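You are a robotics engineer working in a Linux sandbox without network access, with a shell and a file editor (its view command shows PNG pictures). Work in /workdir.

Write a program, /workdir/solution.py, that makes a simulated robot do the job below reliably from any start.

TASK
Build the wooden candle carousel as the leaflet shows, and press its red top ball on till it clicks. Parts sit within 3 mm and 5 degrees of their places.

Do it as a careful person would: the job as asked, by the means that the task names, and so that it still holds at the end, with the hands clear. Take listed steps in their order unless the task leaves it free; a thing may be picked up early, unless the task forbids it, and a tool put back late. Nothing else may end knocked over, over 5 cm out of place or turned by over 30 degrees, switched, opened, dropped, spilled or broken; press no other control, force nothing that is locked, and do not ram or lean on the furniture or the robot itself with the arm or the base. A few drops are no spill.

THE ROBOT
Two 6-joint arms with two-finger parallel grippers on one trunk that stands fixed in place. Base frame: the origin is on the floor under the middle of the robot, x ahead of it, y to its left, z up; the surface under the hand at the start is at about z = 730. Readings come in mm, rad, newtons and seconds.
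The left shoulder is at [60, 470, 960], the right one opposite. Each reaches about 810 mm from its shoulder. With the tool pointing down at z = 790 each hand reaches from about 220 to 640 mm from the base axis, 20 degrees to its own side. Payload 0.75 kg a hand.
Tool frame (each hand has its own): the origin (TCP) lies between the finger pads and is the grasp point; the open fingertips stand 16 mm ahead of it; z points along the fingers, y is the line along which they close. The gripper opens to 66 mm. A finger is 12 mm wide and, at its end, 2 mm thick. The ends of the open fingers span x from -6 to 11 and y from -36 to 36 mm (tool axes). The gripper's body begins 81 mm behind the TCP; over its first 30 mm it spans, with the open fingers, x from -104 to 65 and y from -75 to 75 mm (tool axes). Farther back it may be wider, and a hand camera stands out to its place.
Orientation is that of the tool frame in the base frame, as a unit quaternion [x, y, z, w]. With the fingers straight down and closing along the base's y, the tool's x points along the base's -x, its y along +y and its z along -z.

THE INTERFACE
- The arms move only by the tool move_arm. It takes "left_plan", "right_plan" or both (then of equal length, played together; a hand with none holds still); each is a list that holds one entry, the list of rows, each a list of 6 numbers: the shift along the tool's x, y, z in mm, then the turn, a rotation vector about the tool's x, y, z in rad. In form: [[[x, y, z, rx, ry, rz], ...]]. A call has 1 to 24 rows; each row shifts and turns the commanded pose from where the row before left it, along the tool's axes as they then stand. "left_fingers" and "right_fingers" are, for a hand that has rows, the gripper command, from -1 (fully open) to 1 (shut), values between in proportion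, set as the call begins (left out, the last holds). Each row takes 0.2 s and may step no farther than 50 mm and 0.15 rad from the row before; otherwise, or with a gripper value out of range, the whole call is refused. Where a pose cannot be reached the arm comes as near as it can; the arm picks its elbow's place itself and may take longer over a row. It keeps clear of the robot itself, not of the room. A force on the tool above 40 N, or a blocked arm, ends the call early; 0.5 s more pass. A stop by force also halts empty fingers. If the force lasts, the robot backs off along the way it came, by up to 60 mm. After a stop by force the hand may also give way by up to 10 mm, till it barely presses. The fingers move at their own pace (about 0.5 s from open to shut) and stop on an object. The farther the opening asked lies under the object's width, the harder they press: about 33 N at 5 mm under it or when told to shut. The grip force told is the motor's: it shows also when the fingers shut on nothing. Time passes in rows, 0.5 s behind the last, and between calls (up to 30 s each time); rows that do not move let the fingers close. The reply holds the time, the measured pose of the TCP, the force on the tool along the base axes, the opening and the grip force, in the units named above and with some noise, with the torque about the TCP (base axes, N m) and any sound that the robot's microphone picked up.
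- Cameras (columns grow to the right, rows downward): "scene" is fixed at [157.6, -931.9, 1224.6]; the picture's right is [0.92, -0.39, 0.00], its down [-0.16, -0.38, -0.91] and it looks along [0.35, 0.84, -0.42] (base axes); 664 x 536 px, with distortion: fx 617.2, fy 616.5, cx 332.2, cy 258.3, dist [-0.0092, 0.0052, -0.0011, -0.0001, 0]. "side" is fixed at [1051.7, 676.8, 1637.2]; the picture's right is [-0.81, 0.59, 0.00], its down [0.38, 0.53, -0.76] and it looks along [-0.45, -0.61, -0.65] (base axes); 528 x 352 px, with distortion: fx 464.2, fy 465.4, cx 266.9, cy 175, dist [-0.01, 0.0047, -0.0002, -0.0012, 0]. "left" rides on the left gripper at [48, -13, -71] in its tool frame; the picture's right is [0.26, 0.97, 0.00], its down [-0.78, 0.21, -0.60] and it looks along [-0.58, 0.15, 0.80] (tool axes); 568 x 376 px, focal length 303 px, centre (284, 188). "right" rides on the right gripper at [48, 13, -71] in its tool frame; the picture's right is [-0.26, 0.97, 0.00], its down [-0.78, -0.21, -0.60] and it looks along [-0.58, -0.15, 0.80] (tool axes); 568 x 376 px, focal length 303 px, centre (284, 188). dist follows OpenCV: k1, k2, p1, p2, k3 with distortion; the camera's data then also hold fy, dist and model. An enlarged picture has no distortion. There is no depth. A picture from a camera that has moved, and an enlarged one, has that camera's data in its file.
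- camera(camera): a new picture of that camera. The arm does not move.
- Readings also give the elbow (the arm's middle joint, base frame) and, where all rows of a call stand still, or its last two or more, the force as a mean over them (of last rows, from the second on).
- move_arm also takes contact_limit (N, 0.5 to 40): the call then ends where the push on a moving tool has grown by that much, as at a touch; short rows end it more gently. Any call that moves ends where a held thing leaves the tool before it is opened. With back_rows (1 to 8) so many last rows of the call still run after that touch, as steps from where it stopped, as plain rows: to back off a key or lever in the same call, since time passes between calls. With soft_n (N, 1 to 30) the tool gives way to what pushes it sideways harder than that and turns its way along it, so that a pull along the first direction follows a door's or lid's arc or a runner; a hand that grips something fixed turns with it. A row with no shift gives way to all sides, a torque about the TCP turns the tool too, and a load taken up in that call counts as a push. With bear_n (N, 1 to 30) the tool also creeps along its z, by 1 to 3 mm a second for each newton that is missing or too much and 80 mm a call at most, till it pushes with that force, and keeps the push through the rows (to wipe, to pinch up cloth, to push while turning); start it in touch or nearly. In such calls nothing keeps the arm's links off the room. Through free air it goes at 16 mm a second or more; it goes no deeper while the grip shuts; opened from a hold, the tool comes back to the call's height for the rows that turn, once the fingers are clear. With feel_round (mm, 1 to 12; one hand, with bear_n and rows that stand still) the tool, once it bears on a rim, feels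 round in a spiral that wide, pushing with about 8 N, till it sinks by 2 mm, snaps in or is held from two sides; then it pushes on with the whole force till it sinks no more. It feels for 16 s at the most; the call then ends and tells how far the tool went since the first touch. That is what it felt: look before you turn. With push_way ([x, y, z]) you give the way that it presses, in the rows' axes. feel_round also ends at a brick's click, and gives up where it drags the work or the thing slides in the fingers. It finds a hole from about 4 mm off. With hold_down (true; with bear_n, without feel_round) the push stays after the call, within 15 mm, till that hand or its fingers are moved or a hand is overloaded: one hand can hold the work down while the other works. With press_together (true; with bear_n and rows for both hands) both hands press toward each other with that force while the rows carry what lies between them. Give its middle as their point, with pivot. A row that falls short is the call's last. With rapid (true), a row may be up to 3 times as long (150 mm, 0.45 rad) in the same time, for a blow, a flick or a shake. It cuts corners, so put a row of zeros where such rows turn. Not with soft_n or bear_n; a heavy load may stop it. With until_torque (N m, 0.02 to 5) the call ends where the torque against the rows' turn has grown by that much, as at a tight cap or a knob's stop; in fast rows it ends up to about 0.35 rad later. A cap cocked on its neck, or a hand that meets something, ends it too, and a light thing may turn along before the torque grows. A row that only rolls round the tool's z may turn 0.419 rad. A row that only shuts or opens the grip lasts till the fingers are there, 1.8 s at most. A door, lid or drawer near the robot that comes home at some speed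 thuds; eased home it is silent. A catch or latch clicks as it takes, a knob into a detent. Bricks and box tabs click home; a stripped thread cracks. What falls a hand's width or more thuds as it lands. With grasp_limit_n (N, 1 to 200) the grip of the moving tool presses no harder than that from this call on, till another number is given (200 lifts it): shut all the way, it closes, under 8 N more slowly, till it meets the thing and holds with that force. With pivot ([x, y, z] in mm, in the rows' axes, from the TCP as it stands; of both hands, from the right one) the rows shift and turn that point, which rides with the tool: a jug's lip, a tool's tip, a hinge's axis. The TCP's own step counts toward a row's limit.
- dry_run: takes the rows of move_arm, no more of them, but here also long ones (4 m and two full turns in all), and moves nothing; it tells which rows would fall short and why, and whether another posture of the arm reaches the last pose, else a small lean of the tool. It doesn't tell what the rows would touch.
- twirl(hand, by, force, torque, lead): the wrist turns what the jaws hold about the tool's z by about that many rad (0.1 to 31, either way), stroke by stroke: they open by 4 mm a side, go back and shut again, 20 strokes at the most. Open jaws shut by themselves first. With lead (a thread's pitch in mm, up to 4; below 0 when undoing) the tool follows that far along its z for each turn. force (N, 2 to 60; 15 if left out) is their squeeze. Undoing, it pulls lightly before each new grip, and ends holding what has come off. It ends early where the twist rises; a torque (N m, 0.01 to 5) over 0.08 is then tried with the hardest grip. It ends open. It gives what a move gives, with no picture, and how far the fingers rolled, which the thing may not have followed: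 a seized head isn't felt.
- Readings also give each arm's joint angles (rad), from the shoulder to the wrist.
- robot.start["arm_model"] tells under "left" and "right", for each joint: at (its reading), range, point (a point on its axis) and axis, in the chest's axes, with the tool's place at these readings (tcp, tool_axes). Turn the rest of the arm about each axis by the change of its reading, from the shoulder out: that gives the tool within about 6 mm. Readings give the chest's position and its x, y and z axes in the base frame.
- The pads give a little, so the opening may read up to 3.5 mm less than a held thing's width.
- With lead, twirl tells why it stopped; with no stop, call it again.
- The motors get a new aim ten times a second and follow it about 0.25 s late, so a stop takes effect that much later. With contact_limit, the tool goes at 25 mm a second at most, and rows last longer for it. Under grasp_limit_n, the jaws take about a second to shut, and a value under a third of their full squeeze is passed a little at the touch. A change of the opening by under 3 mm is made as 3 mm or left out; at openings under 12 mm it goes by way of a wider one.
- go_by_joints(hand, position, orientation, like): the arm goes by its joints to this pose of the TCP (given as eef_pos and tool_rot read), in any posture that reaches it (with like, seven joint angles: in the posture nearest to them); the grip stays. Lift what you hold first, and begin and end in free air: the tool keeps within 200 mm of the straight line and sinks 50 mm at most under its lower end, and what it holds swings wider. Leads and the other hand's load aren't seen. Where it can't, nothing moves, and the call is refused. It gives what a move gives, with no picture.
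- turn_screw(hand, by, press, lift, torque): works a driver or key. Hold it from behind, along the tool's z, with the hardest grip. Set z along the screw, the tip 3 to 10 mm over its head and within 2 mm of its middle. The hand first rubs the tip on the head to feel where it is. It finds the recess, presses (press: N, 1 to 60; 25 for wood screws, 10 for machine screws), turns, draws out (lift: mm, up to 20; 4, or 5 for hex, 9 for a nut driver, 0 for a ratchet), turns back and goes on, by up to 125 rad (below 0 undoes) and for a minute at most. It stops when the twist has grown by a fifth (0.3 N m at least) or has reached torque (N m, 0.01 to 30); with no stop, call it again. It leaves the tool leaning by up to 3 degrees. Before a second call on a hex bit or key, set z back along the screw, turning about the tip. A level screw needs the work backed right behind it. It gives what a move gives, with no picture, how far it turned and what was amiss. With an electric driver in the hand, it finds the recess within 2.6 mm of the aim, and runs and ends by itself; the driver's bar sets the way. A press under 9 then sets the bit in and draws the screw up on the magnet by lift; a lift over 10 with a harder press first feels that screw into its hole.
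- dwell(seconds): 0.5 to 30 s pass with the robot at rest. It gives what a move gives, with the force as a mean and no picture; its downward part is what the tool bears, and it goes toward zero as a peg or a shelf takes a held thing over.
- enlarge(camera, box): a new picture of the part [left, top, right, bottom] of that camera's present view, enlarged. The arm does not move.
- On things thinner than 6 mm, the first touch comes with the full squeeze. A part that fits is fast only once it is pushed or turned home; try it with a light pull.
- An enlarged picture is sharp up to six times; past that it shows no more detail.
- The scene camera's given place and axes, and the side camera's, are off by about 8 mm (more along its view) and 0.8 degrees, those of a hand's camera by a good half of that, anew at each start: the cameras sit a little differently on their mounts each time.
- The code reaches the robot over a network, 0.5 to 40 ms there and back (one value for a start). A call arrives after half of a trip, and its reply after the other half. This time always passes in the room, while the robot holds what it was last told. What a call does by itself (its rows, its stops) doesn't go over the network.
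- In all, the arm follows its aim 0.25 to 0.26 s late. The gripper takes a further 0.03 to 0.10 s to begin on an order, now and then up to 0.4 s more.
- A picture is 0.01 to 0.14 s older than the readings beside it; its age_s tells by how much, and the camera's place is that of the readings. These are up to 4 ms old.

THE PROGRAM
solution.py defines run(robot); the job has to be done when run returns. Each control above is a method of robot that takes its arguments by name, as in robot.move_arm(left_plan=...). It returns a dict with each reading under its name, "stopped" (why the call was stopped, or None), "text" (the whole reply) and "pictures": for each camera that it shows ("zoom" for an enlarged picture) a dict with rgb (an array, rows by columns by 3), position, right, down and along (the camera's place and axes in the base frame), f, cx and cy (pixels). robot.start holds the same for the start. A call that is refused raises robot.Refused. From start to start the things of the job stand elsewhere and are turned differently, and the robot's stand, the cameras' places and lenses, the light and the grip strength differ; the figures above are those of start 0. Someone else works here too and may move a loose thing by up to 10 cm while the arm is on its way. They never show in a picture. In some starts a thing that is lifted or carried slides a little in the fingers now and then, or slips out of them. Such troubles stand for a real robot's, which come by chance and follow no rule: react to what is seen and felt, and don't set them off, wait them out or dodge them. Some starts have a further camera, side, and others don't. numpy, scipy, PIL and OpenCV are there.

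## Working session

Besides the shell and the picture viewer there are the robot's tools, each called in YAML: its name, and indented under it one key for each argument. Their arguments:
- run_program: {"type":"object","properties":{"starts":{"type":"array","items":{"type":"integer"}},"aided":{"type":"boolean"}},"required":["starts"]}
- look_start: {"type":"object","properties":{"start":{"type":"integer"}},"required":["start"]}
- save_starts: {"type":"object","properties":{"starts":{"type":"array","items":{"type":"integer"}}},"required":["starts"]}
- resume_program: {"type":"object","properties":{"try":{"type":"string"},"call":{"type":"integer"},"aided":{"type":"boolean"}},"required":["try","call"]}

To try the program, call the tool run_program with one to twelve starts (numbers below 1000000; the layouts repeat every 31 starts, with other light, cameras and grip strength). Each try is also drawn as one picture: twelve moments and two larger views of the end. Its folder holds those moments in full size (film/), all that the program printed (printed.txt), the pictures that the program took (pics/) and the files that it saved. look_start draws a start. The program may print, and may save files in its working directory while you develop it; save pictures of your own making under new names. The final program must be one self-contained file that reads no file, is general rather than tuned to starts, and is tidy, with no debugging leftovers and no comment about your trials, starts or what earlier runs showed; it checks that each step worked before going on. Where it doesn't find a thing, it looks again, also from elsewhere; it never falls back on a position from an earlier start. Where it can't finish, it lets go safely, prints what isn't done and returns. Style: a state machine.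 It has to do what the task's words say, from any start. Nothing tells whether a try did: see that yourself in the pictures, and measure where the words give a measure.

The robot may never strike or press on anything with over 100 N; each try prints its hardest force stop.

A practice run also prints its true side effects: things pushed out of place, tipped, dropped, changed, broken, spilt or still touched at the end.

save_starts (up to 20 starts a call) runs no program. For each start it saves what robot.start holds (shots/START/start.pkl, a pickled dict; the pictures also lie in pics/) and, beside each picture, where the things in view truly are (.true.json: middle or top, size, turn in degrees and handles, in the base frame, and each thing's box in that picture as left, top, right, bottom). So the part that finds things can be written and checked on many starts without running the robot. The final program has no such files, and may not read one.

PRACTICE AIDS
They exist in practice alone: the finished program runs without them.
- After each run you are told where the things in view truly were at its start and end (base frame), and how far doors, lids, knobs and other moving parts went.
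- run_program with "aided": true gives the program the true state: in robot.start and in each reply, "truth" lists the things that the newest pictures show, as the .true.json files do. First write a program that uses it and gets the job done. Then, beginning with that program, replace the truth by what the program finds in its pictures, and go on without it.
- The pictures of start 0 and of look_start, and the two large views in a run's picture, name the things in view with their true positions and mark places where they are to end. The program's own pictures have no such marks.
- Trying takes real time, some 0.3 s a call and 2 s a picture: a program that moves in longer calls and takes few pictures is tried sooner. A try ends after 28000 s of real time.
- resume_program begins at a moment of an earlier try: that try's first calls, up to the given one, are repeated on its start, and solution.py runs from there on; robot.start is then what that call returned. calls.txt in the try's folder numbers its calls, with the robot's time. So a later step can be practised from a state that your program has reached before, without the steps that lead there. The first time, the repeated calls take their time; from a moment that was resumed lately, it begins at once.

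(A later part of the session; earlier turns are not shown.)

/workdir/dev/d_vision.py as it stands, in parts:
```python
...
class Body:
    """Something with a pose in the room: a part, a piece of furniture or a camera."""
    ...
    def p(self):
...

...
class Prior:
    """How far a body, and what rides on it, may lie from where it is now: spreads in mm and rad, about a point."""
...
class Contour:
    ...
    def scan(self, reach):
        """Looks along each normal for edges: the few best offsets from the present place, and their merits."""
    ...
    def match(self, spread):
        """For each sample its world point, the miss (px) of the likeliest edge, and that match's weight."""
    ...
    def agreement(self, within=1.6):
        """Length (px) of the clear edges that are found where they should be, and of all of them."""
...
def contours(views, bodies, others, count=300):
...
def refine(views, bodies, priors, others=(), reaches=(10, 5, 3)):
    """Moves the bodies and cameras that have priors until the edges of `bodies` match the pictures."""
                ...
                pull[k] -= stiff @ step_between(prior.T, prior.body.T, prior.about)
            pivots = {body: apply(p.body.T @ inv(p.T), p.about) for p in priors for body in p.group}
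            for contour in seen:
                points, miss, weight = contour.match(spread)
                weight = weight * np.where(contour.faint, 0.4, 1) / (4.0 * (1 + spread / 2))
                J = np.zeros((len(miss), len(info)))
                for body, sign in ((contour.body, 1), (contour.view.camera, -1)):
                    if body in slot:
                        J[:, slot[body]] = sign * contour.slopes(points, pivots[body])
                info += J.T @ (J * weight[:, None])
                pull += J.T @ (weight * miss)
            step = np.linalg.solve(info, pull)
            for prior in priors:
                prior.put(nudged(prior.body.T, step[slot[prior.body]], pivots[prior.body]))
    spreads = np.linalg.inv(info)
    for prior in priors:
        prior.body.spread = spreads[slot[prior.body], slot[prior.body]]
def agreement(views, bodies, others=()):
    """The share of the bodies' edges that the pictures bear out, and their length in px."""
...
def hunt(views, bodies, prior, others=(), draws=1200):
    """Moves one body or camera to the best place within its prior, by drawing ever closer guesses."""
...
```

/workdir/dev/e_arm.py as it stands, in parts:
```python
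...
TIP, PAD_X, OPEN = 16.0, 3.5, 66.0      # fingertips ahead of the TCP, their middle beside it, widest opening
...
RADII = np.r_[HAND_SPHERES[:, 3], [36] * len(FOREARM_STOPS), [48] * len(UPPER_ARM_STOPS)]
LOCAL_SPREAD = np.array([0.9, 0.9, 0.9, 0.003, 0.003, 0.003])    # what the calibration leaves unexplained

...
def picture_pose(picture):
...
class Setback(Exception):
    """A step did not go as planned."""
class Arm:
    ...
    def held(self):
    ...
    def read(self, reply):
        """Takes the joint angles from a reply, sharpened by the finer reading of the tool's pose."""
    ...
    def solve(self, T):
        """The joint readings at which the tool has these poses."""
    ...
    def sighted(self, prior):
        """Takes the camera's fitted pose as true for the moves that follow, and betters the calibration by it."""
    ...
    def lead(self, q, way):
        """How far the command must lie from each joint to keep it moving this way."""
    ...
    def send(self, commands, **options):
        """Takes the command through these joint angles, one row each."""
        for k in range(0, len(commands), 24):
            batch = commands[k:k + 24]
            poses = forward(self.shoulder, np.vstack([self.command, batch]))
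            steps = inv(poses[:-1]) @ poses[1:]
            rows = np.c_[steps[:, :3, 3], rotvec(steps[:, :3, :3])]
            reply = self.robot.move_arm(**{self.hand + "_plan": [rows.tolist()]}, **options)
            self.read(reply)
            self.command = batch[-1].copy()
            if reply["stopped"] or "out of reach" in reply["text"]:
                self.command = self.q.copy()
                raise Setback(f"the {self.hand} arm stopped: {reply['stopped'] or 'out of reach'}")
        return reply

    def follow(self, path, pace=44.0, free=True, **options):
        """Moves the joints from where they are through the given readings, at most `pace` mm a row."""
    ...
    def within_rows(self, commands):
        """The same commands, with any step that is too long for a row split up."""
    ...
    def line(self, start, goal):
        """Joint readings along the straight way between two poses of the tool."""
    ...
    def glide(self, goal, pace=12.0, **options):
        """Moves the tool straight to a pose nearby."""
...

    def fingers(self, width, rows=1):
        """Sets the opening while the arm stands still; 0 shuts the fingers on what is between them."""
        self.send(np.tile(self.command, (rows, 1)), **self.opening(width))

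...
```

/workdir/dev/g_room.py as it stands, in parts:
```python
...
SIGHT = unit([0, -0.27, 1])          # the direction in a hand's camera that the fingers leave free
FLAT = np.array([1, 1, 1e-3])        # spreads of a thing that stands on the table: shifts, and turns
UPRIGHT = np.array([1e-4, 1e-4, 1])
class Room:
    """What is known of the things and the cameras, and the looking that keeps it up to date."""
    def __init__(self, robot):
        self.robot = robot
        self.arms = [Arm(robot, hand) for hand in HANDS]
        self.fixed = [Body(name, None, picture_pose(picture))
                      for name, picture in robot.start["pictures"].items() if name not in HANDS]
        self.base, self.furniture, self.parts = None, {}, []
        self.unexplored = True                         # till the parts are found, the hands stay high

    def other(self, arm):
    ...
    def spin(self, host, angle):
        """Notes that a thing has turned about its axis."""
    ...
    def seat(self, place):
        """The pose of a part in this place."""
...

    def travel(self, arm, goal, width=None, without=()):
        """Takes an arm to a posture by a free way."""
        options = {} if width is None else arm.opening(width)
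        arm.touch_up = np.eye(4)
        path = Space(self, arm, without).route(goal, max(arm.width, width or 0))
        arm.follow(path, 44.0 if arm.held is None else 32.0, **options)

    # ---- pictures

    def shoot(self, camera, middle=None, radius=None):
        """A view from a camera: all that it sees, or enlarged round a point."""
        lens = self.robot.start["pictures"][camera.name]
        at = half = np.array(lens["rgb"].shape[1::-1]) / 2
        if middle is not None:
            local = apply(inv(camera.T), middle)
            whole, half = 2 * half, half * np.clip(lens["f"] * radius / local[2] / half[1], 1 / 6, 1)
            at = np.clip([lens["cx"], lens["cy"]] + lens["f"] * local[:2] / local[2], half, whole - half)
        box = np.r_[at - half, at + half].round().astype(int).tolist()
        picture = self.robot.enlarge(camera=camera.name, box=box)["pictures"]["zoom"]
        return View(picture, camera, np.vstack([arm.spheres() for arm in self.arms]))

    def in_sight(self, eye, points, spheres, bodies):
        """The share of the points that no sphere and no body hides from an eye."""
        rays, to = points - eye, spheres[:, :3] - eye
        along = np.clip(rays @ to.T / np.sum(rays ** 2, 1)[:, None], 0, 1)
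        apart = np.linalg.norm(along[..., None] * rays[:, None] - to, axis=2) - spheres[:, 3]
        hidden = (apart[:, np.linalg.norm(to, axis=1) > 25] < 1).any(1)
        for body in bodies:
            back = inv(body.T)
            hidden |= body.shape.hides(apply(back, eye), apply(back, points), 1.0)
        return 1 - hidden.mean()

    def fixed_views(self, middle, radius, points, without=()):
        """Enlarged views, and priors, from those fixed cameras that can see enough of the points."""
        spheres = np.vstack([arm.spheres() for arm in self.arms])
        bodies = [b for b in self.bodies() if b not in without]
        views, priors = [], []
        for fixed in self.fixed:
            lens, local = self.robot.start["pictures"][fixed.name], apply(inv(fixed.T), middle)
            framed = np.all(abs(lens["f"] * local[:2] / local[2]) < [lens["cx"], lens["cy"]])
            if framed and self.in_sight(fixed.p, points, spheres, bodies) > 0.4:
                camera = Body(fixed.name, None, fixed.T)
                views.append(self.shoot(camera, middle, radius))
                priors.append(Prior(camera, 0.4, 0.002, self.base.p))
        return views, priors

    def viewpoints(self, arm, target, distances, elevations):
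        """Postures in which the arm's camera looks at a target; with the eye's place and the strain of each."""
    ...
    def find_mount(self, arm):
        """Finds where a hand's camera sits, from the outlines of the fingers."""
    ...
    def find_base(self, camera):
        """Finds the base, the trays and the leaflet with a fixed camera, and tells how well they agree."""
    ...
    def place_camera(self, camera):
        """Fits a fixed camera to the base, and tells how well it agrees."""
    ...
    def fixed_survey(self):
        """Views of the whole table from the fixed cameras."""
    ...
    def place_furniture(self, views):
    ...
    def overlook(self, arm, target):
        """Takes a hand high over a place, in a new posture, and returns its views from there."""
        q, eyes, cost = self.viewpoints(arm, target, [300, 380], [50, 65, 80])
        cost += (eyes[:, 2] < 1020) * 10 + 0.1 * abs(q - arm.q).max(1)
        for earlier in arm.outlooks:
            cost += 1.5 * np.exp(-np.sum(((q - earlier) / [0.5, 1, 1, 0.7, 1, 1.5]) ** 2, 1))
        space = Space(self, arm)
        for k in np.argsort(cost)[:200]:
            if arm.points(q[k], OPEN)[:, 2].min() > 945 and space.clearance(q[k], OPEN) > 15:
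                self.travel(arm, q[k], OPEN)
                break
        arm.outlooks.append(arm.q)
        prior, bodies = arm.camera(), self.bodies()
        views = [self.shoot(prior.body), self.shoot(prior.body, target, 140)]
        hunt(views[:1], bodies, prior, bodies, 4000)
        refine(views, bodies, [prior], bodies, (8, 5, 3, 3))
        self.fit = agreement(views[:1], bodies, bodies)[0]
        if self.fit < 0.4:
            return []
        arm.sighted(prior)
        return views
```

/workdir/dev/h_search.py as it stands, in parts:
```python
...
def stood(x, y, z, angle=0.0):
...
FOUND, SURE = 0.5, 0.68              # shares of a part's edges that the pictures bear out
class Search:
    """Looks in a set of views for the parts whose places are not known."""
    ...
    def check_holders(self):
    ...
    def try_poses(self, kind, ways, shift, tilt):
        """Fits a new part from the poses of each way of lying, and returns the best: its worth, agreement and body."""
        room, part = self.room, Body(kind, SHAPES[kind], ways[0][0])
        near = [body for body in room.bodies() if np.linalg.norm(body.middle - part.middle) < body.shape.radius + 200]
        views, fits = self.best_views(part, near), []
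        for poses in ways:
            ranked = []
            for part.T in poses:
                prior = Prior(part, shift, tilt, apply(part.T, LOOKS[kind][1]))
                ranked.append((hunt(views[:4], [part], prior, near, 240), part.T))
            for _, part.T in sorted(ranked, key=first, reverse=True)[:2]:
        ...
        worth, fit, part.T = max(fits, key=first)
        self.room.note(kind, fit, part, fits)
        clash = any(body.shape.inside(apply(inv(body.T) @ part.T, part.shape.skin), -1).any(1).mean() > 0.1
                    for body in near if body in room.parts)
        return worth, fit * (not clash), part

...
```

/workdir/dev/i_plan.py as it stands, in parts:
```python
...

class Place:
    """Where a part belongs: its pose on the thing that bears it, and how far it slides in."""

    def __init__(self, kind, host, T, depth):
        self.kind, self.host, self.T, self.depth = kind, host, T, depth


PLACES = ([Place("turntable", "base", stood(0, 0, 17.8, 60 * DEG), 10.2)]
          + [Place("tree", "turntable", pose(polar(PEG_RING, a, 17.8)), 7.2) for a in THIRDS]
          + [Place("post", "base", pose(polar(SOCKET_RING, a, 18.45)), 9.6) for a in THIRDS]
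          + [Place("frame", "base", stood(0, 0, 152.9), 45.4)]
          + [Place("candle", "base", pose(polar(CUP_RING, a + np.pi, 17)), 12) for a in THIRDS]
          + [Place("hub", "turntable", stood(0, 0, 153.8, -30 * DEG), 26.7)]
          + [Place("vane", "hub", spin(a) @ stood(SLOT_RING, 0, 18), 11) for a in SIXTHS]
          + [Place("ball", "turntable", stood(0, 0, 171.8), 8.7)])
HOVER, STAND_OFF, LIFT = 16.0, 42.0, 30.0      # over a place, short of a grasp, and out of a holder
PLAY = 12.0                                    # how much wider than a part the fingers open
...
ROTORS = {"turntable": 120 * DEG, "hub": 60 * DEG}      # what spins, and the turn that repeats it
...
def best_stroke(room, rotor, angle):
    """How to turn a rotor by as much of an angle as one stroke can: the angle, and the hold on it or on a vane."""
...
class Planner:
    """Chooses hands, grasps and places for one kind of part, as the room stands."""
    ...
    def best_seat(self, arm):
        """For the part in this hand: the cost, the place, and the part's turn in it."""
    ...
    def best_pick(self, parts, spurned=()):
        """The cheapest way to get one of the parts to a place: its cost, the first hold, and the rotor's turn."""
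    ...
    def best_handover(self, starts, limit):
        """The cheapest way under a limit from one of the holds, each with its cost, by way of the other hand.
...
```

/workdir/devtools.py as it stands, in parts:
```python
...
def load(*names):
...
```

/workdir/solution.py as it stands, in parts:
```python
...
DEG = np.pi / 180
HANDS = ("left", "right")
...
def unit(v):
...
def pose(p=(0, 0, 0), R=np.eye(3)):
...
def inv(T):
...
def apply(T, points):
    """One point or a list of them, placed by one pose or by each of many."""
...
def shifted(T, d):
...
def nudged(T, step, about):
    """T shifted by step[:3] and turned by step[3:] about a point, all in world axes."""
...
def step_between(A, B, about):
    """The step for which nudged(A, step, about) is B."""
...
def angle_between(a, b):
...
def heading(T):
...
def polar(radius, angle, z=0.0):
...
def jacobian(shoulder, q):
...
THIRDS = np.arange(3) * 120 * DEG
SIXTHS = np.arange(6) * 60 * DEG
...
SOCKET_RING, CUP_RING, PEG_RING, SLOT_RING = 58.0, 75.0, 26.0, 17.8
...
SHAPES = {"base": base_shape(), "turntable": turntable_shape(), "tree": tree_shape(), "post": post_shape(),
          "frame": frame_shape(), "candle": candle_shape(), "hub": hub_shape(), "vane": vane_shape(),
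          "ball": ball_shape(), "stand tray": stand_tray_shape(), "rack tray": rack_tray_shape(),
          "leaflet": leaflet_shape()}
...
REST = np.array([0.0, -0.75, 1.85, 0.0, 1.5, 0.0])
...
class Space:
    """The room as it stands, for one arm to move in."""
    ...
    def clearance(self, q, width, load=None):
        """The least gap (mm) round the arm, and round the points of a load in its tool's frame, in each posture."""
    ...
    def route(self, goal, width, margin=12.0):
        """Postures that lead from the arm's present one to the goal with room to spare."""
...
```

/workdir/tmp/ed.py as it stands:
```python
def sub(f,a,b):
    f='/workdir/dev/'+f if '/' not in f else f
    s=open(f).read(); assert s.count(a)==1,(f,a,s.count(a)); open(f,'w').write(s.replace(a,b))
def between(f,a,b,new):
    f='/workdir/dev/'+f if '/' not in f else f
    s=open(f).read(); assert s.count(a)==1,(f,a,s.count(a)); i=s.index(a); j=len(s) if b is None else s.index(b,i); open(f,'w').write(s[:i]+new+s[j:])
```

View /workdir/start0/pics/000_scene.png

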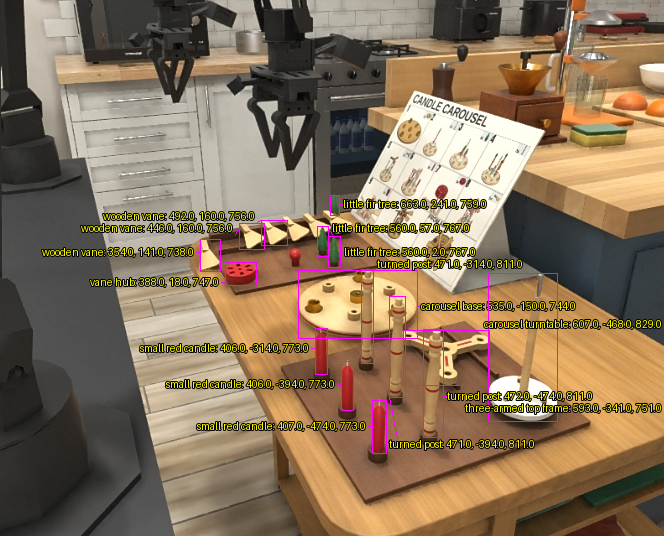

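```bash
cd /workdir && python3 - <<'E'
import sys; sys.path.insert(0,'tmp')
from ed import *
sub('d_vision.py','J[:, slot[body]] = sign * contour.slopes','J[:, slot[body]] += sign * contour.slopes')
sub('h_search.py','        self.room.note(kind, fit, part, fits)\n','')
sub('g_room.py','''        self.unexplored = True                         # till the parts are found, the hands stay high
''','')
sub('g_room.py','''        self.fixed = [Body(name, None, picture_pose(picture))
                      for name, picture in robot.start["pictures"].items() if name not in HANDS]
''','''        self.lenses = robot.start["pictures"]
        self.fixed = [Body(name, None, picture_pose(picture)) for name, picture in self.lenses.items() if name not in HANDS]
''')
sub('g_room.py','lens = self.robot.start["pictures"][camera.name]','lens = self.lenses[camera.name]')
sub('g_room.py','''            lens, local = self.robot.start["pictures"][fixed.name], apply(inv(fixed.T), middle)
            framed = np.all(abs(lens["f"] * local[:2] / local[2]) < [lens["cx"], lens["cy"]])
            if framed and self.in_sight''','''            if self.framed(fixed, middle) and self.in_sight''')
sub('g_room.py','''    def in_sight(self''','''    def framed(self, camera, point):
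        lens, local = self.lenses[camera.name], apply(inv(camera.T), point)
        return np.all(abs(lens["f"] * local[:2]) < np.multiply([lens["cx"], lens["cy"]], local[2]))

    def in_sight(self''')
sub('g_room.py','''        self.fit = agreement(views[:1], bodies, bodies)[0]
        if self.fit < 0.4:
''','''        if agreement(views[:1], bodies, bodies)[0] < 0.4:
''')
between('g_room.py','    def travel(self','    # ---- pictures','''    def travel(self, arm, goal, width=None, without=(), alone=False):
        """Takes an arm to a posture by a free way. If it is to be alone there, the other arm makes room."""
        other, opening = self.other(arm), max(arm.width, width or 0)
        if not np.all(np.isfinite(goal)):
            raise Setback(f"the {arm.hand} arm cannot reach there")
        if alone and (cdist(arm.points(goal, OPEN), other.points(other.q, OPEN)) - RADII - RADII[:, None]).min() < 45:
            self.travel(other, REST)
        arm.touch_up = np.eye(4)
        try:
            path = Space(self, arm, without).route(goal, opening)
        except Setback:
            if not alone:
                raise
            self.travel(other, REST)
            path = Space(self, arm, without).route(goal, opening, 6.0)
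        arm.follow(path, 44.0 if arm.held is None else 32.0, **({} if width is None else arm.opening(width)))

''')
sub('e_arm.py','''    def fingers(self, width''','''    def reach(self, goal, point, within, pace=12.0, tries=3):
        """Glides to a pose, and again while a point that rides with the tool misses its place."""
        local = apply(inv(goal), point)
        for _ in range(tries):
            self.glide(goal, pace)
            if np.linalg.norm((apply(self.tool, local) - point) * [1, 1, 0.5]) < within:
                break

    def push(self, force, point, rows=5):
        """Leans on a point with a force (N) for a moment, and tells what was heard."""
        J = jacobian(self.shoulder, self.q)
        torque = J.T @ np.r_[force, np.cross(point - self.tool[:3, 3], force)] / 1000
        lean = torque / STIFFNESS
        start, eased = self.command, self.q + self.lead(self.q, 0)
        pressed = self.q + self.lead(self.q, np.clip(lean / 0.004, -1, 1)) + lean
        heard = self.send(self.within_rows(np.vstack([np.linspace(start, pressed, rows), pressed, pressed])))["text"]
        eased = self.q + self.lead(self.q, 0)
        return heard + self.send(self.within_rows(np.linspace(pressed, eased, 3)))["text"]

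    def fingers(self, width''')
sub('e_arm.py','''        start, eased = self.command, self.q + self.lead(self.q, 0)
''','''        start = self.command
''')
sub('e_arm.py','''LOCAL_SPREAD =''','''STIFFNESS = np.array([43, 265, 227, 10.4, 37, 10.4])              # of the joints, in N m a rad
LOCAL_SPREAD =''')
sub('e_arm.py','''            self.read(reply)
''','''            self.read(reply)
            said(self, reply)  #dev
''')
between('i_plan.py','class Place:','HOVER, STAND_OFF','''class Place:
    """Where a part belongs: its pose on the thing that bears it, and the heights over it at which it threads in."""

    def __init__(self, kind, host, T, *gates):
        self.kind, self.host, self.T, self.gates, self.depth = kind, host, T, gates, gates[0]


PLACES = ([Place("turntable", "base", stood(0, 0, 17.8, 60 * DEG), 10.2)]
          + [Place("tree", "turntable", pose(polar(PEG_RING, a, 17.8)), 7.2) for a in THIRDS]
          + [Place("post", "base", pose(polar(SOCKET_RING, a, 18.45)), 9.6) for a in THIRDS]
          + [Place("frame", "base", stood(0, 0, 152.9), 45.4, 18.7, 9.6)]
          + [Place("candle", "base", pose(polar(CUP_RING, a + np.pi, 17)), 12) for a in THIRDS]
          + [Place("hub", "turntable", stood(0, 0, 153.8, -30 * DEG), 26.7)]
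          + [Place("vane", "hub", spin(a) @ stood(SLOT_RING, 0, 18), 11) for a in SIXTHS]
          + [Place("ball", "turntable", stood(0, 0, 171.8), 8.7)])
''')
E
cat > dev/j_skill.py <<'E'


# ---------------------------------------------------------------- looking closely

class Look:
    """Pictures of a part and a spot by it from the fixed cameras and some hands, and what they tell."""

    def __init__(self, room, arms, part, spot):
        self.room, self.part, self.bodies = room, part, room.bodies()
        self.others = [body for body in self.bodies if body is not part and all(body is not arm.held for arm in room.arms)]
        radius = part.shape.radius + np.linalg.norm(part.middle - spot) / 3 + 25
        self.views, self.cameras = room.fixed_views((2 * part.middle + spot) / 3, radius, apply(part.T, part.shape.skin[::5]), [part])
        self.wide, self.hands = list(self.views), {arm: arm.camera() for arm in arms}
        for arm, prior in self.hands.items():
            wide = room.shoot(prior.body)
            hunt([wide], self.others, prior, self.bodies, 800)
            refine([wide], self.others, [prior], self.bodies, (8, 4))
            if arm.held is part:
                part.T = prior.body.T @ inv(arm.mount) @ arm.grip
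            self.views += [wide] + [room.shoot(prior.body, spot, 45)] * bool(room.framed(prior.body, spot))
            self.wide.append(wide)
            self.cameras.append(prior)

    def work_priors(self):
        """How far the built-in things may have stirred, each with what sits fast on it."""
        priors = []
        for host in self.room.built("base") + self.room.built("turntable") + self.room.built("hub"):
            riders = [p for p in self.others if p.place and p.place.host == host.name and p.name not in ROTORS]
            if host is self.room.base:
                priors.append(Prior(host, FLAT, 0.015 * UPRIGHT, riders=riders))
            elif host is not self.part:
                priors.append(Prior(host, [1, 1, 0.5], [0.01, 0.01, 0.06], host.p, riders=riders))
        return priors

    def fit(self, *priors):
        """Fits the part within the first of its priors that serves, and all else with it; tells how well it agrees."""
        part, best = self.part, (-1, None, None)
        for prior in priors:
            hunt(self.wide, [part], prior, self.bodies, 1600)
            refine(self.views, [part], [prior], self.bodies, (10, 5))
            best = max(best, (agreement(self.views, [part], self.bodies)[0], part.T, prior), key=first)
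            if best[0] > SURE:
                break
        _, part.T, prior = best
        refine(self.views, self.others + [part], self.cameras + self.work_priors() + [prior], self.bodies, (8, 4, 3))
        for arm, camera in self.hands.items():
            arm.sighted(camera)
        share, length = agreement(self.views, [part], self.bodies)
        looked(self, share, length)  #dev
        if share > FOUND:
            for arm in self.hands:
                if arm.held is part:
                    arm.hold.T = inv(part.T) @ arm.tool
        return share

    def fit_held(self, arm):
        """Finds the part where it now lies between the fingers."""
        tool = self.part.T @ arm.hold.T
        pad, axes = apply(tool, arm.hold.pad), tool[:3, :3]
        if self.fit(Prior(self.part, [2, 1.5, 2], [0.025, 0.06, 0.025], pad, axes),
                    Prior(self.part, [6, 2, 6], [0.06, 0.3, 0.06], pad, axes)) < FOUND:
            raise Setback(f"the {self.part.name} is not in the {arm.hand} hand as it should be")


def watch(room, arm, spot, points, tools):
    """Takes a hand to where its camera sees the points by a spot, clear of the other at work. Tells if it could."""
    worker = room.other(arm)
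    busy = np.vstack([np.c_[worker.points(q, OPEN / 2), RADII] for q in worker.solve(np.array(tools))])
    q, eyes, cost = room.viewpoints(arm, spot, [150, 200, 270], [10, 25, 40, 55])
    camera = Body(arm.hand, None, arm.tool @ arm.mount)
    if angle_between(spot - camera.p, camera.T[:3, :3] @ SIGHT) < 0.35:
        q, eyes, cost = np.vstack([q, arm.q]), np.vstack([eyes, camera.p]), np.r_[cost, -0.5]
    across = unit((eyes - spot)[:, :2]) @ unit(((tools[0] @ worker.mount)[:3, 3] - spot)[:2])
    cost += np.linalg.norm(eyes - spot, axis=1) / 200 + 0.6 * across ** 2 + 0.15 * abs(q - arm.q).max(1)
    order = np.argsort(cost)[:400]
    space = Space(room, arm)
    space.spheres = busy
    order = order[space.clearance(q[order], arm.width) > 18]
    bodies = [body for body in room.bodies() if body is not worker.held]
    seen = {}
    for k in order:
        eye = tuple(eyes[k].round())
        if eye not in seen:
            seen[eye] = room.in_sight(eyes[k], points, busy[:len(RADII)], bodies)
        cost[k] += 4 * (1 - seen[eye])
    for k in order[np.argsort(cost[order])][:5]:
        try:
            if np.any(q[k] != arm.q):
                room.travel(arm, q[k])
            return True
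        except Setback:
            continue
    return False


# ---------------------------------------------------------------- handling

def opened(hold):
    return min(hold.width + PLAY, OPEN)


def grasp(room, hold):
    """Closes a hand on a part that lies, sits or is held out, steering by the cameras."""
    arm, part, other = hold.arm, hold.part, room.other(hold.arm)
    passed = other.held is part
    room.bodies()
    room.travel(arm, arm.solve(hold.tool @ pose(-STAND_OFF * Z)), opened(hold), alone=not passed)
    look = Look(room, [arm, other] if passed else [arm], part, apply(hold.tool, hold.pad))
    if passed:
        look.fit_held(other)
    elif look.fit(Prior(part, 1.5, 0.02), Prior(part, [5, 5, 2], 0.08)) < FOUND:
        raise Setback(f"the {part.name} is no longer where it was")
    pad = apply(hold.tool, hold.pad)
    arm.reach(hold.tool @ pose(-18 * Z), pad - 18 * hold.tool[:3, 2], 2.0)
    arm.reach(hold.tool, pad, 1.0, 8.0)
    note("at grasp", miss(arm.tool, hold.tool, pad))  #dev
    arm.fingers(0, 4)
    note("width", arm.width, "of", hold.width)  #dev
    if not hold.width - 5 < arm.width < hold.width + 2.5:
        let_go(room, hold)
        raise Setback(f"the {arm.hand} hand missed the {part.name}")


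def let_go(room, hold):
    """Opens a hand and draws it back from a part."""
    arm = hold.arm
    room.bodies()
    arm.hold = None
    arm.fingers(opened(hold), 3)
    arm.glide(arm.tool @ pose(-STAND_OFF * Z), 8.0)


def lift(room, hold):
    """Raises a grasped part out of where it lay, and sees how it hangs in the hand."""
    arm, part = hold.arm, hold.part
    arm.hold, part.place = hold, None
    arm.glide(shifted(arm.tool, 14 * Z), 4.0)
    arm.glide(shifted(arm.tool, (LIFT - 14) * Z), 10.0)
    room.bodies()
    Look(room, [arm], part, part.middle).fit_held(arm)


def hand_over(room, hold, posture, onward):
    """Passes a part from one hand to the other."""
    room.travel(hold.arm, posture, alone=True)
    grasp(room, onward)
    let_go(room, hold)
    onward.arm.hold = onward
    Look(room, room.arms, hold.part, hold.part.middle).fit_held(onward.arm)


class Fitting:
    """Builds the part in a hand into a place, with the other hand looking on."""

    def __init__(self, room, arm, place, turned):
        self.room, self.arm, self.place, self.turned = room, arm, place, turned
        self.hold, self.part, self.eyes = arm.hold, arm.held, [arm]

    def target(self, height):
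        """The part's pose at a height over its place."""
        return self.room.seat(self.place) @ pose(height * Z) @ self.turned

    def tool(self, height):
        return self.target(height) @ self.hold.T

    def offset(self):
        """How far the part's foot lies beside and over its place, and its tilt there."""
        self.room.bodies()
        D = inv(self.target(0)) @ self.part.T
        return np.hypot(*D[:2, 3]), D[2, 3], angle_between(D[:3, 2], Z)

    def look(self):
        Look(self.room, self.eyes, self.part, self.target(self.place.gates[-1])[:3, 3]).fit_held(self.arm)
        note("offset", miss(self.part.T, self.target(0), self.part.p))  #dev

    def arrive(self):
        room, arm, top = self.room, self.arm, self.place.depth + HOVER
        room.travel(arm, arm.solve(self.tool(top)), alone=True)
        mouth = self.target(self.place.gates[-1])
        points = apply(mouth, np.vstack([polar(7, SIXTHS, z) for z in (2, 10, 20)]))
        tools = [self.tool(self.place.depth), self.tool(top), self.tool(0), self.tool(0) @ pose(-STAND_OFF * Z)]
        if watch(room, room.other(arm), mouth[:3, 3], points, tools):
            self.eyes = room.arms
        self.look()

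    def line_up(self, height):
        """Brings the part to a height over its place, until the pictures show it in line."""
        for _ in range(4):
            self.arm.reach(self.tool(height), self.target(height)[:3, 3], 0.7, 5.0, 4)
            note("reached", miss(self.arm.tool @ self.arm.grip, self.target(0), self.part.p))  #dev
            self.look()
            aside, _, tilt = self.offset()
            if aside < 1.0 and tilt < 2 * DEG:
                break

    def lower(self):
        """Lowers the part into its place and pushes it home; tells if it went."""
        self.arm.glide(self.tool(-1), 2.5, free=False)
        for force in (4, 10, 18, 26):
            note("lowered", miss(self.arm.tool @ self.arm.grip, self.target(0), self.part.p))  #dev
            heard = self.arm.push(-force * self.target(0)[:3, 2], self.target(0)[:3, 3])
            self.look()
            aside, height, tilt = self.offset()
            if height < 1.2 and aside < 2 and (self.part.name != "ball" or "click" in heard):
                return True
            if height > self.place.gates[-1] - 1.5 or aside > 2:
                break
        return False

    def run(self):
        self.arrive()
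        for _ in range(4):
            for gate in self.place.gates:
                if gate == self.place.gates[-1] or self.offset()[1] > gate:
                    self.line_up(gate + 3.5)
            if self.lower():
                let_go(self.room, self.hold)
                self.part.place = self.place
                share = Look(self.room, self.eyes, self.part, self.part.p).fit(Prior(self.part, 1, 0.03), Prior(self.part, 4, 0.15))
                note("built", miss(self.part.T, self.target(0), self.part.p), share)  #dev
                return
            self.arm.glide(shifted(self.arm.tool, (self.place.gates[-1] + 4 - self.offset()[1]) * Z), 4.0)
        raise Setback(f"the {self.part.name} does not go in")


def turn_rotor(room, rotor, angle):
    """Turns the turntable or the hub by as much of an angle as one stroke can."""
    angle, hold = best_stroke(room, rotor, angle)
    if hold is None:
        raise Setback(f"the {rotor.name} cannot be turned")
    grasp(room, hold)
    arm, steps = hold.arm, np.outer(np.linspace(0, angle, 25)[1:], np.r_[0, 0, 0, rotor.up])
    arm.follow(arm.solve(nudged(arm.tool, steps, rotor.p)), 6.0)
    room.spin(rotor, angle)
    let_go(room, hold)
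    Look(room, [arm], rotor, rotor.middle).fit(Prior(rotor, 1.5, [0.02, 0.02, 0.1], rotor.p, riders=room.riders(rotor)))
E
cat > dev/k_job.py <<'E'


# ---------------------------------------------------------------- the job

OUTLOOKS = [(-20, 180, 0), (90, 300, 0), (-110, 300, 0), (60, 60, 0)]       # beside the base, for the left hand


class Job:
    """The state machine: each state does its step, checks it, and names the next state."""

    def __init__(self, robot):
        self.room, self.state = Room(robot), "survey"
        self.plan = None                               # what the next state is to carry out

    def run(self):
        while self.state:
            checkpoint(self)  #dev
            try:
                self.state = getattr(self, self.state)()
            except Setback as setback:
                note("SETBACK", setback)  #dev
                self.state = None

    def survey(self):
        room = self.room
        for arm in room.arms:
            room.find_mount(arm)
            arm.follow(np.linspace(arm.q, REST, 10))
        room.find_base(room.fixed[0])
        for camera in room.fixed[1:]:
            room.place_camera(camera)
        views = room.fixed_survey()
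        room.place_furniture(views)
        Search(room, views).check_holders()
        for arm, side in zip(room.arms, (1, -1)):
            for x, y, z in OUTLOOKS:
                views += room.overlook(arm, apply(room.base.T, [x, side * y, z]))
            room.travel(arm, REST, OPEN)
        missing = Search(room, views).run()
        note("missing", missing)  #dev
        return "choose"

    def choose(self):
        room = self.room
        kind = next((place.kind for place in PLACES if all(part.place is not place for part in room.parts)), None)
        if kind is None:
            return None
        loose = [part for part in room.parts if part.name == kind and not part.place]
        cost, hold, angle = Planner(room, kind, True).best_pick(loose)
        note("plan", kind, cost, hold and hold.arm.hand, hold and tilt_of(hold), angle / DEG)  #dev
        if hold is None:
            raise Setback(f"no way to take the {kind}")
        if angle:
            self.plan = room.built("turntable" if kind == "tree" else "hub")[0], angle
            return "turn"
        self.plan = hold
        return "fetch"

    def turn(self):
        turn_rotor(self.room, *self.plan)
        return "choose"

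    def fetch(self):
        grasp(self.room, self.plan)
        lift(self.room, self.plan)
        return "carry"

    def carry(self):
        room = self.room
        arm = next(arm for arm in room.arms if arm.held)
        planner = Planner(room, arm.held.name)
        cost, place, turned = planner.best_seat(arm)
        _, hold, posture, onward = planner.best_handover([(0, arm.hold)], cost)
        note("carry", cost, _, hold and tilt_of(onward))  #dev
        if hold is not None:
            self.plan = hold, posture, onward
            return "hand_over"
        if np.isinf(cost):
            raise Setback(f"no way to build the {arm.held.name} in")
        self.plan = Fitting(room, arm, place, turned)
        return "fit"

    def hand_over(self):
        hand_over(self.room, *self.plan)
        return "carry"

    def fit(self):
        self.plan.run()
        return "choose"


def run(robot):
    job = Job(robot)
    job = dev_start(job, robot)  #dev
    job.run()
E
cat > dev/z_dev.py <<'E'


# ---- dev only
import pickle as _pk, os as _os, time as _tm, json as _js, sys as _sys, re as _re
np.set_printoptions(suppress=True, linewidth=220, precision=2)
DEV = dict(calls=0, out=None, t0=_tm.time(), sim=0.0, looks=0, cfg={})


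def note(*a):
    if DEV['out']:
        print('[%d %.0fs %.0fr]' % (DEV['calls'], DEV['sim'], _tm.time() - DEV['t0']), *[round(float(x), 2) if isinstance(x, (float, np.floating)) else x for x in a], file=DEV['out'], flush=True)


def miss(A, B, about):
    return (step_between(B, A, about) * [1, 1, 1, 1 / DEG, 1 / DEG, 1 / DEG]).round(1).tolist()


def tilt_of(hold):
    T = hold.T
    return int(round(np.arctan2(np.hypot(T[0, 2], T[1, 2]), -T[2, 2]) / DEG)) * (1 if T[2, 0] > 0 else -1)


def said(arm, reply):
    extra = [l for l in reply['text'].split('\n') if l and not _re.match(r'(time_s|left_|right_|chest|truth)', l)]
    if extra: note('said', arm.hand, extra)


def sketch(look):
    ims = []
    for v in look.views:
        im = np.clip(v.rgb, 0, 255).astype(np.uint8)[..., ::-1].copy()
        for c in contours([v], look.others + [look.part], look.bodies, 300):
            c.scan(4); ok = ((abs(c.offset) < 1.6) & (c.merit > 0.25)).any(1)
            for u, o in zip(c.origin, ok):
                col = ((0, 255, 0) if o else (0, 0, 255)) if c.body is look.part else ((255, 255, 0) if o else (255, 0, 255))
                cv2.circle(im, tuple((u * 16).astype(int)), 16, col, -1, cv2.LINE_AA, 4)
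        cv2.putText(im, v.camera.name, (3, 14), 0, 0.5, (0, 255, 255), 1)
        ims.append(cv2.resize(im, (568, 376), interpolation=cv2.INTER_AREA))
    while len(ims) % 3: ims.append(ims[0] * 0)
    return np.vstack([np.hstack(ims[k:k + 3]) for k in range(0, len(ims), 3)])


def looked(look, share, length):
    per = ['%s%.2f/%d' % (v.camera.name[:2], *agreement([v], [look.part], look.bodies)) for v in look.views]
    note('look', look.part.name, '%.2f' % share, ' '.join(per), 'others %.2f' % agreement(look.wide, look.others, look.bodies)[0], 'sd', np.sqrt(np.diag(look.part.spread))[:3].round(2).tolist())
    if DEV['out']:
        cv2.imwrite('look%04d.jpg' % DEV['calls'], sketch(look), [cv2.IMWRITE_JPEG_QUALITY, 85])


class _Counting:
    def __init__(self, robot): self._r = robot
    def __getattr__(self, name):
        f = getattr(self._r, name)
        if name in ('start', 'Refused'): return f
        def call(**kw):
            DEV['calls'] += 1
            r = f(**kw)
            DEV['sim'] = r.get('time_s', DEV['sim'])
            return r
        return call


def _ids():
    table = {'place%d' % k: p for k, p in enumerate(PLACES)}
    table.update({'shape' + k: s for k, s in SHAPES.items()})
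    table.update({'class' + k: c for k, c in globals().items() if isinstance(c, type) and c.__module__ == Job.__module__})
    return table


def dump_job(job, path):
    back = {id(v): k for k, v in _ids().items()}
    class P(_pk.Pickler):
        def persistent_id(self, o):
            if o is job.room.robot: return 'robot'
            if o is job.room.lenses: return 'lenses'
            return back.get(id(o))
    with open(path, 'wb') as f: P(f, 1).dump(job)


def load_job(path, robot):
    table = _ids(); table['robot'] = robot
    table['lenses'] = _pk.load(open(_os.path.dirname(path) + '/lenses.pkl', 'rb'))
    class U(_pk.Unpickler):
        def persistent_load(self, k): return table[k]
    return U(open(path, 'rb')).load()


def checkpoint(job):
    note('=====', job.state)
    dump_job(job, 'ck%04d_%s.pkl' % (DEV['calls'], job.state))
    cfg = DEV['cfg']
    built = sum(bool(p.place) for p in job.room.parts)
    DEV['states'] = DEV.get('states', 0) + 1
    if built >= cfg.get('until', 99) or DEV['states'] > cfg.get('states', 9999) or _os.path.exists('/workdir/STOP'):
        raise _Stop()


class _Stop(Exception):
    pass


def dev_start(job, robot):
    DEV['out'] = open('log.txt', 'w')
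    cfg = DEV['cfg'] = _js.load(open('/workdir/cfg.json'))
    robot = _Counting(robot)
    if cfg.get('resume'):
        job = load_job('/workdir/' + cfg['resume'], robot)
        DEV['calls'] = int(_re.search(r'ck(\d+)', cfg['resume']).group(1))
        if cfg.get('state'): job.state = cfg['state']
    else:
        job.room.robot = robot
        for arm in job.room.arms: arm.robot = robot
    _pk.dump(job.room.lenses, open('lenses.pkl', 'wb'))
    inner = job.run
    class W:
        def run(self):
            try:
                if cfg.get('script'): exec(open('/workdir/' + cfg['script']).read(), globals(), dict(job=job, room=job.room, robot=robot))
                else: inner()
            except _Stop: pass
            except Exception:
                import traceback; traceback.print_exc(file=DEV['out']); DEV['out'].flush(); print('crashed')
            for b in job.room.bodies():
                if b.place or b is job.room.base: note('end', b.name, apply(inv(job.room.base.T), b.p).round(1).tolist() if b.place else b.p.round(1).tolist(), 'tilt %.1f' % (angle_between(b.up, Z) / DEG), 'head %.1f' % (heading(inv(job.room.base.T) @ b.T) / DEG))
    return W()
E
cat > build.sh <<'E'
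#!/bin/sh
# ./build.sh '{"until":3}'  -> dev build with that cfg;  ./build.sh final -> clean build
cd /workdir/dev
if [ "$1" = final ]; then cat [a-k]_*.py | grep -v '#dev$' > ../solution.py
else cat [a-k]_*.py z_dev.py > ../solution.py; echo "${1:-{\}}" > ../cfg.json; fi
E
sed -i "s#^ALL=.*#ALL=sorted(os.path.basename(f)[:-3] for f in glob.glob('/workdir/dev/[a-k]_*.py'))+['z_dev']#; s#    g={}#    g={'__name__':'sol'}#" devtools.py
./build.sh '{"until":3}'; cat cfg.json; ./py -c "import solution" ; cat py; head -5 runs/013*start9*/calls.txt 2>/dev/null || ls runs | tail -3
```

```text
{"until":3}
#!/bin/bash
cd /workdir; OMP_NUM_THREADS=1 OPENBLAS_NUM_THREADS=1 PYTHONPATH=$PYTHONPATH:/workdir exec python3 "$@"
1 0.1 s camera
2 1.6 s move_arm
3 1.6 s camera
4 3.0 s move_arm
5 3.0 s camera
```

run_program:
  starts: [12,3]

```text
start 12: the program ran to its end; ended at 249 s after 216 calls; force stops 0; side effects: cc tree is still touched; picture: runs/014_start12/film.png
truly, at the start (base frame, mm): carousel base middle [435.0, -50.0, 744.0], turned -90.0 degrees; carousel turntable middle [505.0, -377.0, 829.0], turned -90.0 degrees; little fir tree middle [389.0, 340.0, 759.0], turned 76.0 degrees; turned post middle [370.0, -222.0, 811.0], turned -90.0 degrees; small red candle middle [305.0, -222.0, 773.0], turned -90.0 degrees; little fir tree middle [460.0, 102.0, 767.0], turned -90.0 degrees; turned post middle [370.0, -302.0, 811.0], turned -90.0 degrees; small red candle middle [305.0, -302.0, 773.0], turned -90.0 degrees; little fir tree middle [557.0, 87.0, 767.0], turned 58.0 degrees; turned post middle [370.0, -382.0, 811.0], turned -90.0 degrees; small red candle middle [305.0, -382.0, 773.0], turned -90.0 degrees; three-armed top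 frame middle [492.0, -250.0, 751.0], turned -90.0 degrees; vane hub middle [288.0, 75.0, 747.0], turned 95.0 degrees; wooden vane middle [300.0, 260.0, 756.0], turned -90.0 degrees; wooden vane middle [346.0, 260.0, 756.0], turned -90.0 degrees; wooden vane middle [392.0, 260.0, 756.0], turned -90.0 degrees
truly, at the end (base frame, mm): carousel base middle [435.0, -49.0, 744.0], turned -90.0 degrees; carousel turntable middle [435.0, -49.0, 839.0], turned -86.0 degrees; little fir tree middle [389.0, 340.0, 759.0], turned 76.0 degrees; turned post middle [370.0, -222.0, 811.0], turned -90.0 degrees; small red candle middle [305.0, -222.0, 773.0], turned -90.0 degrees; little fir tree middle [460.0, 102.0, 767.0], turned -90.0 degrees; turned post middle [370.0, -302.0, 811.0], turned -90.0 degrees; small red candle middle [305.0, -302.0, 773.0], turned -90.0 degrees; little fir tree middle [449.0, -28.0, 806.0], turned -66.0 degrees; turned post middle [370.0, -382.0, 811.0], turned -90.0 degrees; small red candle middle [305.0, -382.0, 773.0], turned -90.0 degrees; three-armed top frame middle [492.0, -250.0, 751.0], turned -90.0 degrees; vane hub middle [288.0, 75.0, 747.0], turned 95.0 degrees; wooden vane middle [300.0, 260.0, 756.0], turned -90.0 degrees; wooden vane middle [346.0, 260.0, 756.0], turned -90.0 degrees; wooden vane middle [392.0, 260.0, 756.0], turned -90.0 degrees

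start 3: the program ran to its end; ended at 284 s after 244 calls; force stops 0; side effects: cc tree is still touched; picture: runs/014_start3/film.png
truly, at the start (base frame, mm): carousel base middle [485.0, 0.0, 744.0], turned -90.0 degrees; carousel turntable middle [555.0, -327.0, 829.0], turned -90.0 degrees; little fir tree middle [510.0, 207.0, 767.0], turned -90.0 degrees; turned post middle [420.0, -172.0, 811.0], turned -90.0 degrees; small red candle middle [355.0, -172.0, 773.0], turned -90.0 degrees; little fir tree middle [304.0, 161.0, 759.0], turned -178.0 degrees; turned post middle [420.0, -252.0, 811.0], turned -90.0 degrees; small red candle middle [355.0, -252.0, 773.0], turned -90.0 degrees; little fir tree middle [641.0, 178.0, 750.0], turned 151.0 degrees; turned post middle [420.0, -332.0, 811.0], turned -90.0 degrees; small red candle middle [355.0, -332.0, 773.0], turned -90.0 degrees; three-armed top frame middle [542.0, -200.0, 751.0], turned -90.0 degrees; vane hub middle [370.0, 180.0, 747.0], turned -90.0 degrees; wooden vane middle [350.0, 310.0, 756.0], turned -90.0 degrees; wooden vane middle [396.0, 310.0, 756.0], turned -90.0 degrees; wooden vane middle [442.0, 310.0, 756.0], turned -90.0 degrees
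truly, at the end (base frame, mm): carousel base middle [483.0, 0.0, 744.0], turned -90.0 degrees; carousel turntable middle [483.0, 0.0, 839.0], turned -74.0 degrees; little fir tree middle [508.0, 205.0, 800.0], turned -91.0 degrees; turned post middle [420.0, -172.0, 811.0], turned -90.0 degrees; small red candle middle [355.0, -172.0, 773.0], turned -90.0 degrees; little fir tree middle [458.0, -7.0, 795.0], turned 119.0 degrees; turned post middle [420.0, -252.0, 811.0], turned -90.0 degrees; small red candle middle [355.0, -252.0, 773.0], turned -90.0 degrees; little fir tree middle [641.0, 178.0, 750.0], turned 151.0 degrees; turned post middle [420.0, -332.0, 811.0], turned -90.0 degrees; small red candle middle [355.0, -332.0, 773.0], turned -90.0 degrees; three-armed top frame middle [542.0, -200.0, 751.0], turned -90.0 degrees; vane hub middle [369.0, 181.0, 747.0], turned -90.0 degrees; wooden vane middle [349.0, 311.0, 756.0], turned -90.0 degrees; wooden vane middle [395.0, 311.0, 756.0], turned -90.0 degrees; wooden vane middle [441.0, 311.0, 756.0], turned -90.0 degrees
```

```bash
cd /workdir && cut -c1-230 runs/014_start12/log.txt | grep -v said | head -90; grep said runs/014_start12/log.txt | cut -c1-250 | head -5
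```

```text
[0 0s 0r] ===== survey
[49 70s 66r] missing []
[49 70s 66r] ===== choose
[49 70s 71r] plan turntable 0.19 right -15 0.0
[49 70s 71r] ===== fetch
[54 86s 81r] look turntable 0.94 sc0.96/1136 si0.93/567 ri0.94/681 ri0.94/1146 others 0.86 sd [0.25, 0.2, 0.28]
[57 91s 83r] at grasp [0.1, 1.0, 0.3, 0.2, -0.1, 0.2]
[58 93s 85r] width 8.5 of 10.0
[64 96s 90r] look turntable 0.90 sc0.94/1116 si0.90/587 ri0.88/894 ri0.88/1065 others 0.87 sd [0.34, 0.27, 0.25]
[64 96s 90r] ===== carry
[64 96s 95r] carry 0.09 0.09 None
[64 96s 95r] ===== fit
[72 109s 108r] look turntable 0.92 sc0.94/755 si0.92/448 le0.89/669 le0.98/1369 ri0.86/907 others 0.88 sd [0.26, 0.27, 0.16]
[72 109s 108r] offset [0.7, 0.6, 23.1, -0.4, 0.2, -0.2]
[76 117s 113r] reached [0.9, -0.7, 12.1, -0.1, -0.1, -0.1]
[82 117s 117r] look turntable 0.95 sc0.95/782 si0.97/464 le0.91/680 le0.96/1444 ri0.91/897 ri0.96/1323 others 0.87 sd [0.24, 0.24, 0.13]
[82 117s 117r] offset [0.4, -1.3, 11.9, -0.0, -0.0, -0.1]
[85 122s 121r] reached [-0.5, 0.1, 14.3, -0.1, 0.2, 0.1]
[91 122s 125r] look turntable 0.95 sc0.95/791 si0.98/460 le0.90/672 le0.97/1435 ri0.89/893 ri0.98/1325 others 0.87 sd [0.24, 0.24, 0.14]
[91 122s 125r] offset [-0.5, 0.1, 14.1, -0.1, 0.2, 0.1]
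[92 127s 128r] lowered [1.8, 0.8, 1.2, 0.1, -0.3, 0.2]
[100 130s 135r] look turntable 0.94 sc0.95/799 si0.97/468 le0.92/672 le0.95/1619 ri0.90/901 ri0.97/1257 others 0.87 sd [0.22, 0.23, 0.13]
[100 130s 135r] offset [-0.2, 0.0, 0.4, 0.1, 0.1, -0.1]
[108 136s 143r] look turntable 0.93 sc0.94/943 si0.96/576 le0.92/668 le0.95/1486 ri0.85/670 others 0.88 sd [0.15, 0.17, 0.14]
[108 136s 143r] built [0.1, 0.2, 0.2, -0.1, 0.0, -0.1] 0.93
[108 136s 143r] ===== choose
[108 136s 152r] plan tree 1.11 left 30 0.0
[108 136s 152r] ===== fetch
[115 160s 167r] look tree 0.72 sc0.95/440 si0.86/416 le0.55/428 le0.61/761 others 0.85 sd [0.13, 0.16, 0.18]
[119 166s 170r] at grasp [-1.7, 2.2, -1.8, 0.6, 0.4, 0.2]
[120 167s 171r] width 20.0 of 20.2
[125 170s 176r] look tree 0.66 si0.82/317 le0.61/560 le0.63/714 others 0.83 sd [0.2, 0.26, 0.45]
[125 170s 176r] ===== carry
[125 170s 177r] carry 0.78 0.78 None
[125 170s 177r] ===== fit
[133 189s 197r] look tree 0.77 si0.86/260 le0.63/556 le0.64/1020 ri0.91/433 ri0.92/860 others 0.89 sd [0.28, 0.25, 0.23]
[133 189s 198r] offset [2.9, 0.5, 24.6, 0.2, -0.1, 0.1]
[136 194s 202r] reached [-0.1, -0.0, 10.3, 0.1, 0.0, 0.1]
[141 194s 205r] look tree 0.80 si0.84/232 le0.61/551 le0.69/943 ri0.90/439 ri0.97/848 others 0.89 sd [0.26, 0.24, 0.24]
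[141 194s 205r] offset [-1.0, 0.7, 10.0, 0.2, 0.3, 0.1]
[142 196s 206r] reached [-0.2, 0.4, 11.1, 0.1, 0.1, 0.1]
[147 196s 209r] look tree 0.82 si0.83/240 le0.64/561 le0.76/937 ri0.91/437 ri0.94/856 others 0.89 sd [0.26, 0.23, 0.24]
[147 196s 209r] offset [-0.1, 0.2, 11.2, 0.0, 0.0, 0.2]
[148 200s 212r] lowered [3.1, -1.9, 6.0, -0.7, -0.7, 0.1]
[155 203s 219r] look tree 0.59 si0.84/176 le0.39/556 le0.44/891 ri0.71/420 ri0.77/806 others 0.64 sd [0.27, 0.26, 0.29]
[155 203s 219r] offset [2.6, 0.8, 3.5, 0.4, -1.2, -0.1]
[157 207s 223r] reached [-0.0, -0.0, 10.2, 0.2, -0.2, -0.1]
[162 207s 225r] look tree 0.79 si0.81/236 le0.62/551 le0.70/931 ri0.90/453 ri0.94/882 others 0.88 sd [0.26, 0.23, 0.24]
[162 207s 226r] offset [-0.4, 0.6, 10.6, 0.3, -0.5, 2.6]
[163 210s 228r] lowered [-0.2, 0.7, -0.0, 0.1, 0.2, 0.1]
[170 213s 235r] look tree 0.71 si0.79/168 le0.60/517 le0.69/783 ri0.68/372 ri0.80/703 others 0.66 sd [0.27, 0.25, 0.28]
[170 213s 235r] offset [-0.2, 2.0, -2.1, -4.8, 0.9, -0.9]
[175 221s 241r] reached [-0.0, 0.1, 10.1, 0.0, -0.1, 0.1]
[180 221s 244r] look tree 0.79 si0.79/208 le0.63/517 le0.67/833 ri0.89/465 ri0.94/888 others 0.86 sd [0.25, 0.25, 0.26]
[180 221s 244r] offset [0.5, -0.1, 10.6, -0.1, -0.1, 0.4]
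[181 224s 247r] lowered [0.6, 1.0, -0.7, -0.3, 0.2, -0.1]
[188 228s 254r] look tree 0.74 si0.69/168 le0.75/471 le0.78/696 ri0.67/356 ri0.75/713 others 0.64 sd [0.26, 0.26, 0.3]
[188 228s 254r] offset [-1.5, 2.9, -2.3, -5.0, 1.5, 1.9]
[193 236s 262r] reached [1.6, 0.2, 12.0, -0.3, -0.3, -0.1]
[198 236s 265r] look tree 0.82 si0.68/176 le0.75/461 le0.78/751 ri0.87/477 ri0.90/921 others 0.83 sd [0.25, 0.26, 0.28]
[198 236s 265r] offset [2.1, 0.2, 12.1, -0.6, -0.3, 0.0]
[202 242s 270r] reached [-0.2, 0.6, 10.4, 0.1, -0.0, -0.1]
[207 242s 273r] look tree 0.84 si0.77/188 le0.77/461 le0.76/781 ri0.92/471 ri0.91/887 others 0.84 sd [0.24, 0.25, 0.28]
[207 242s 274r] offset [-0.0, 1.4, 10.5, 0.0, -0.0, 0.1]
[211 248s 278r] reached [-1.8, 0.6, 11.0, 0.3, 0.2, -0.0]
[216 248s 282r] look tree 0.86 si0.81/208 le0.77/460 le0.79/777 ri0.93/443 ri0.95/850 others 0.82 sd [0.23, 0.25, 0.28]
[216 248s 282r] offset [-2.3, 0.4, 10.8, 0.3, 0.2, 0.6]
[216 248s 282r] SETBACK the left arm cannot reach there
[216 248s 282r] end base [439.1, -61.2, 730.0] tilt 0.0 head 0.0
[216 248s 282r] end turntable [0.1, 0.3, 18.0] tilt 0.1 head 52.9
[2 2s 1r] said left ["left joints allow a turn about the tool's z of: [3.84, -2.094]"]
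[4 3s 2r] said left ["left joints allow a turn about the tool's z of: [3.84, -2.094]"]
[6 6s 4r] said left ["left joints allow a turn about the tool's z of: [2.967, -2.967]"]
[8 7s 6r] said right ["right joints allow a turn about the tool's z of: [2.094, -3.84]"]
[10 9s 7r] said right ["right joints allow a turn about the tool's z of: [2.094, -3.84]"]
```

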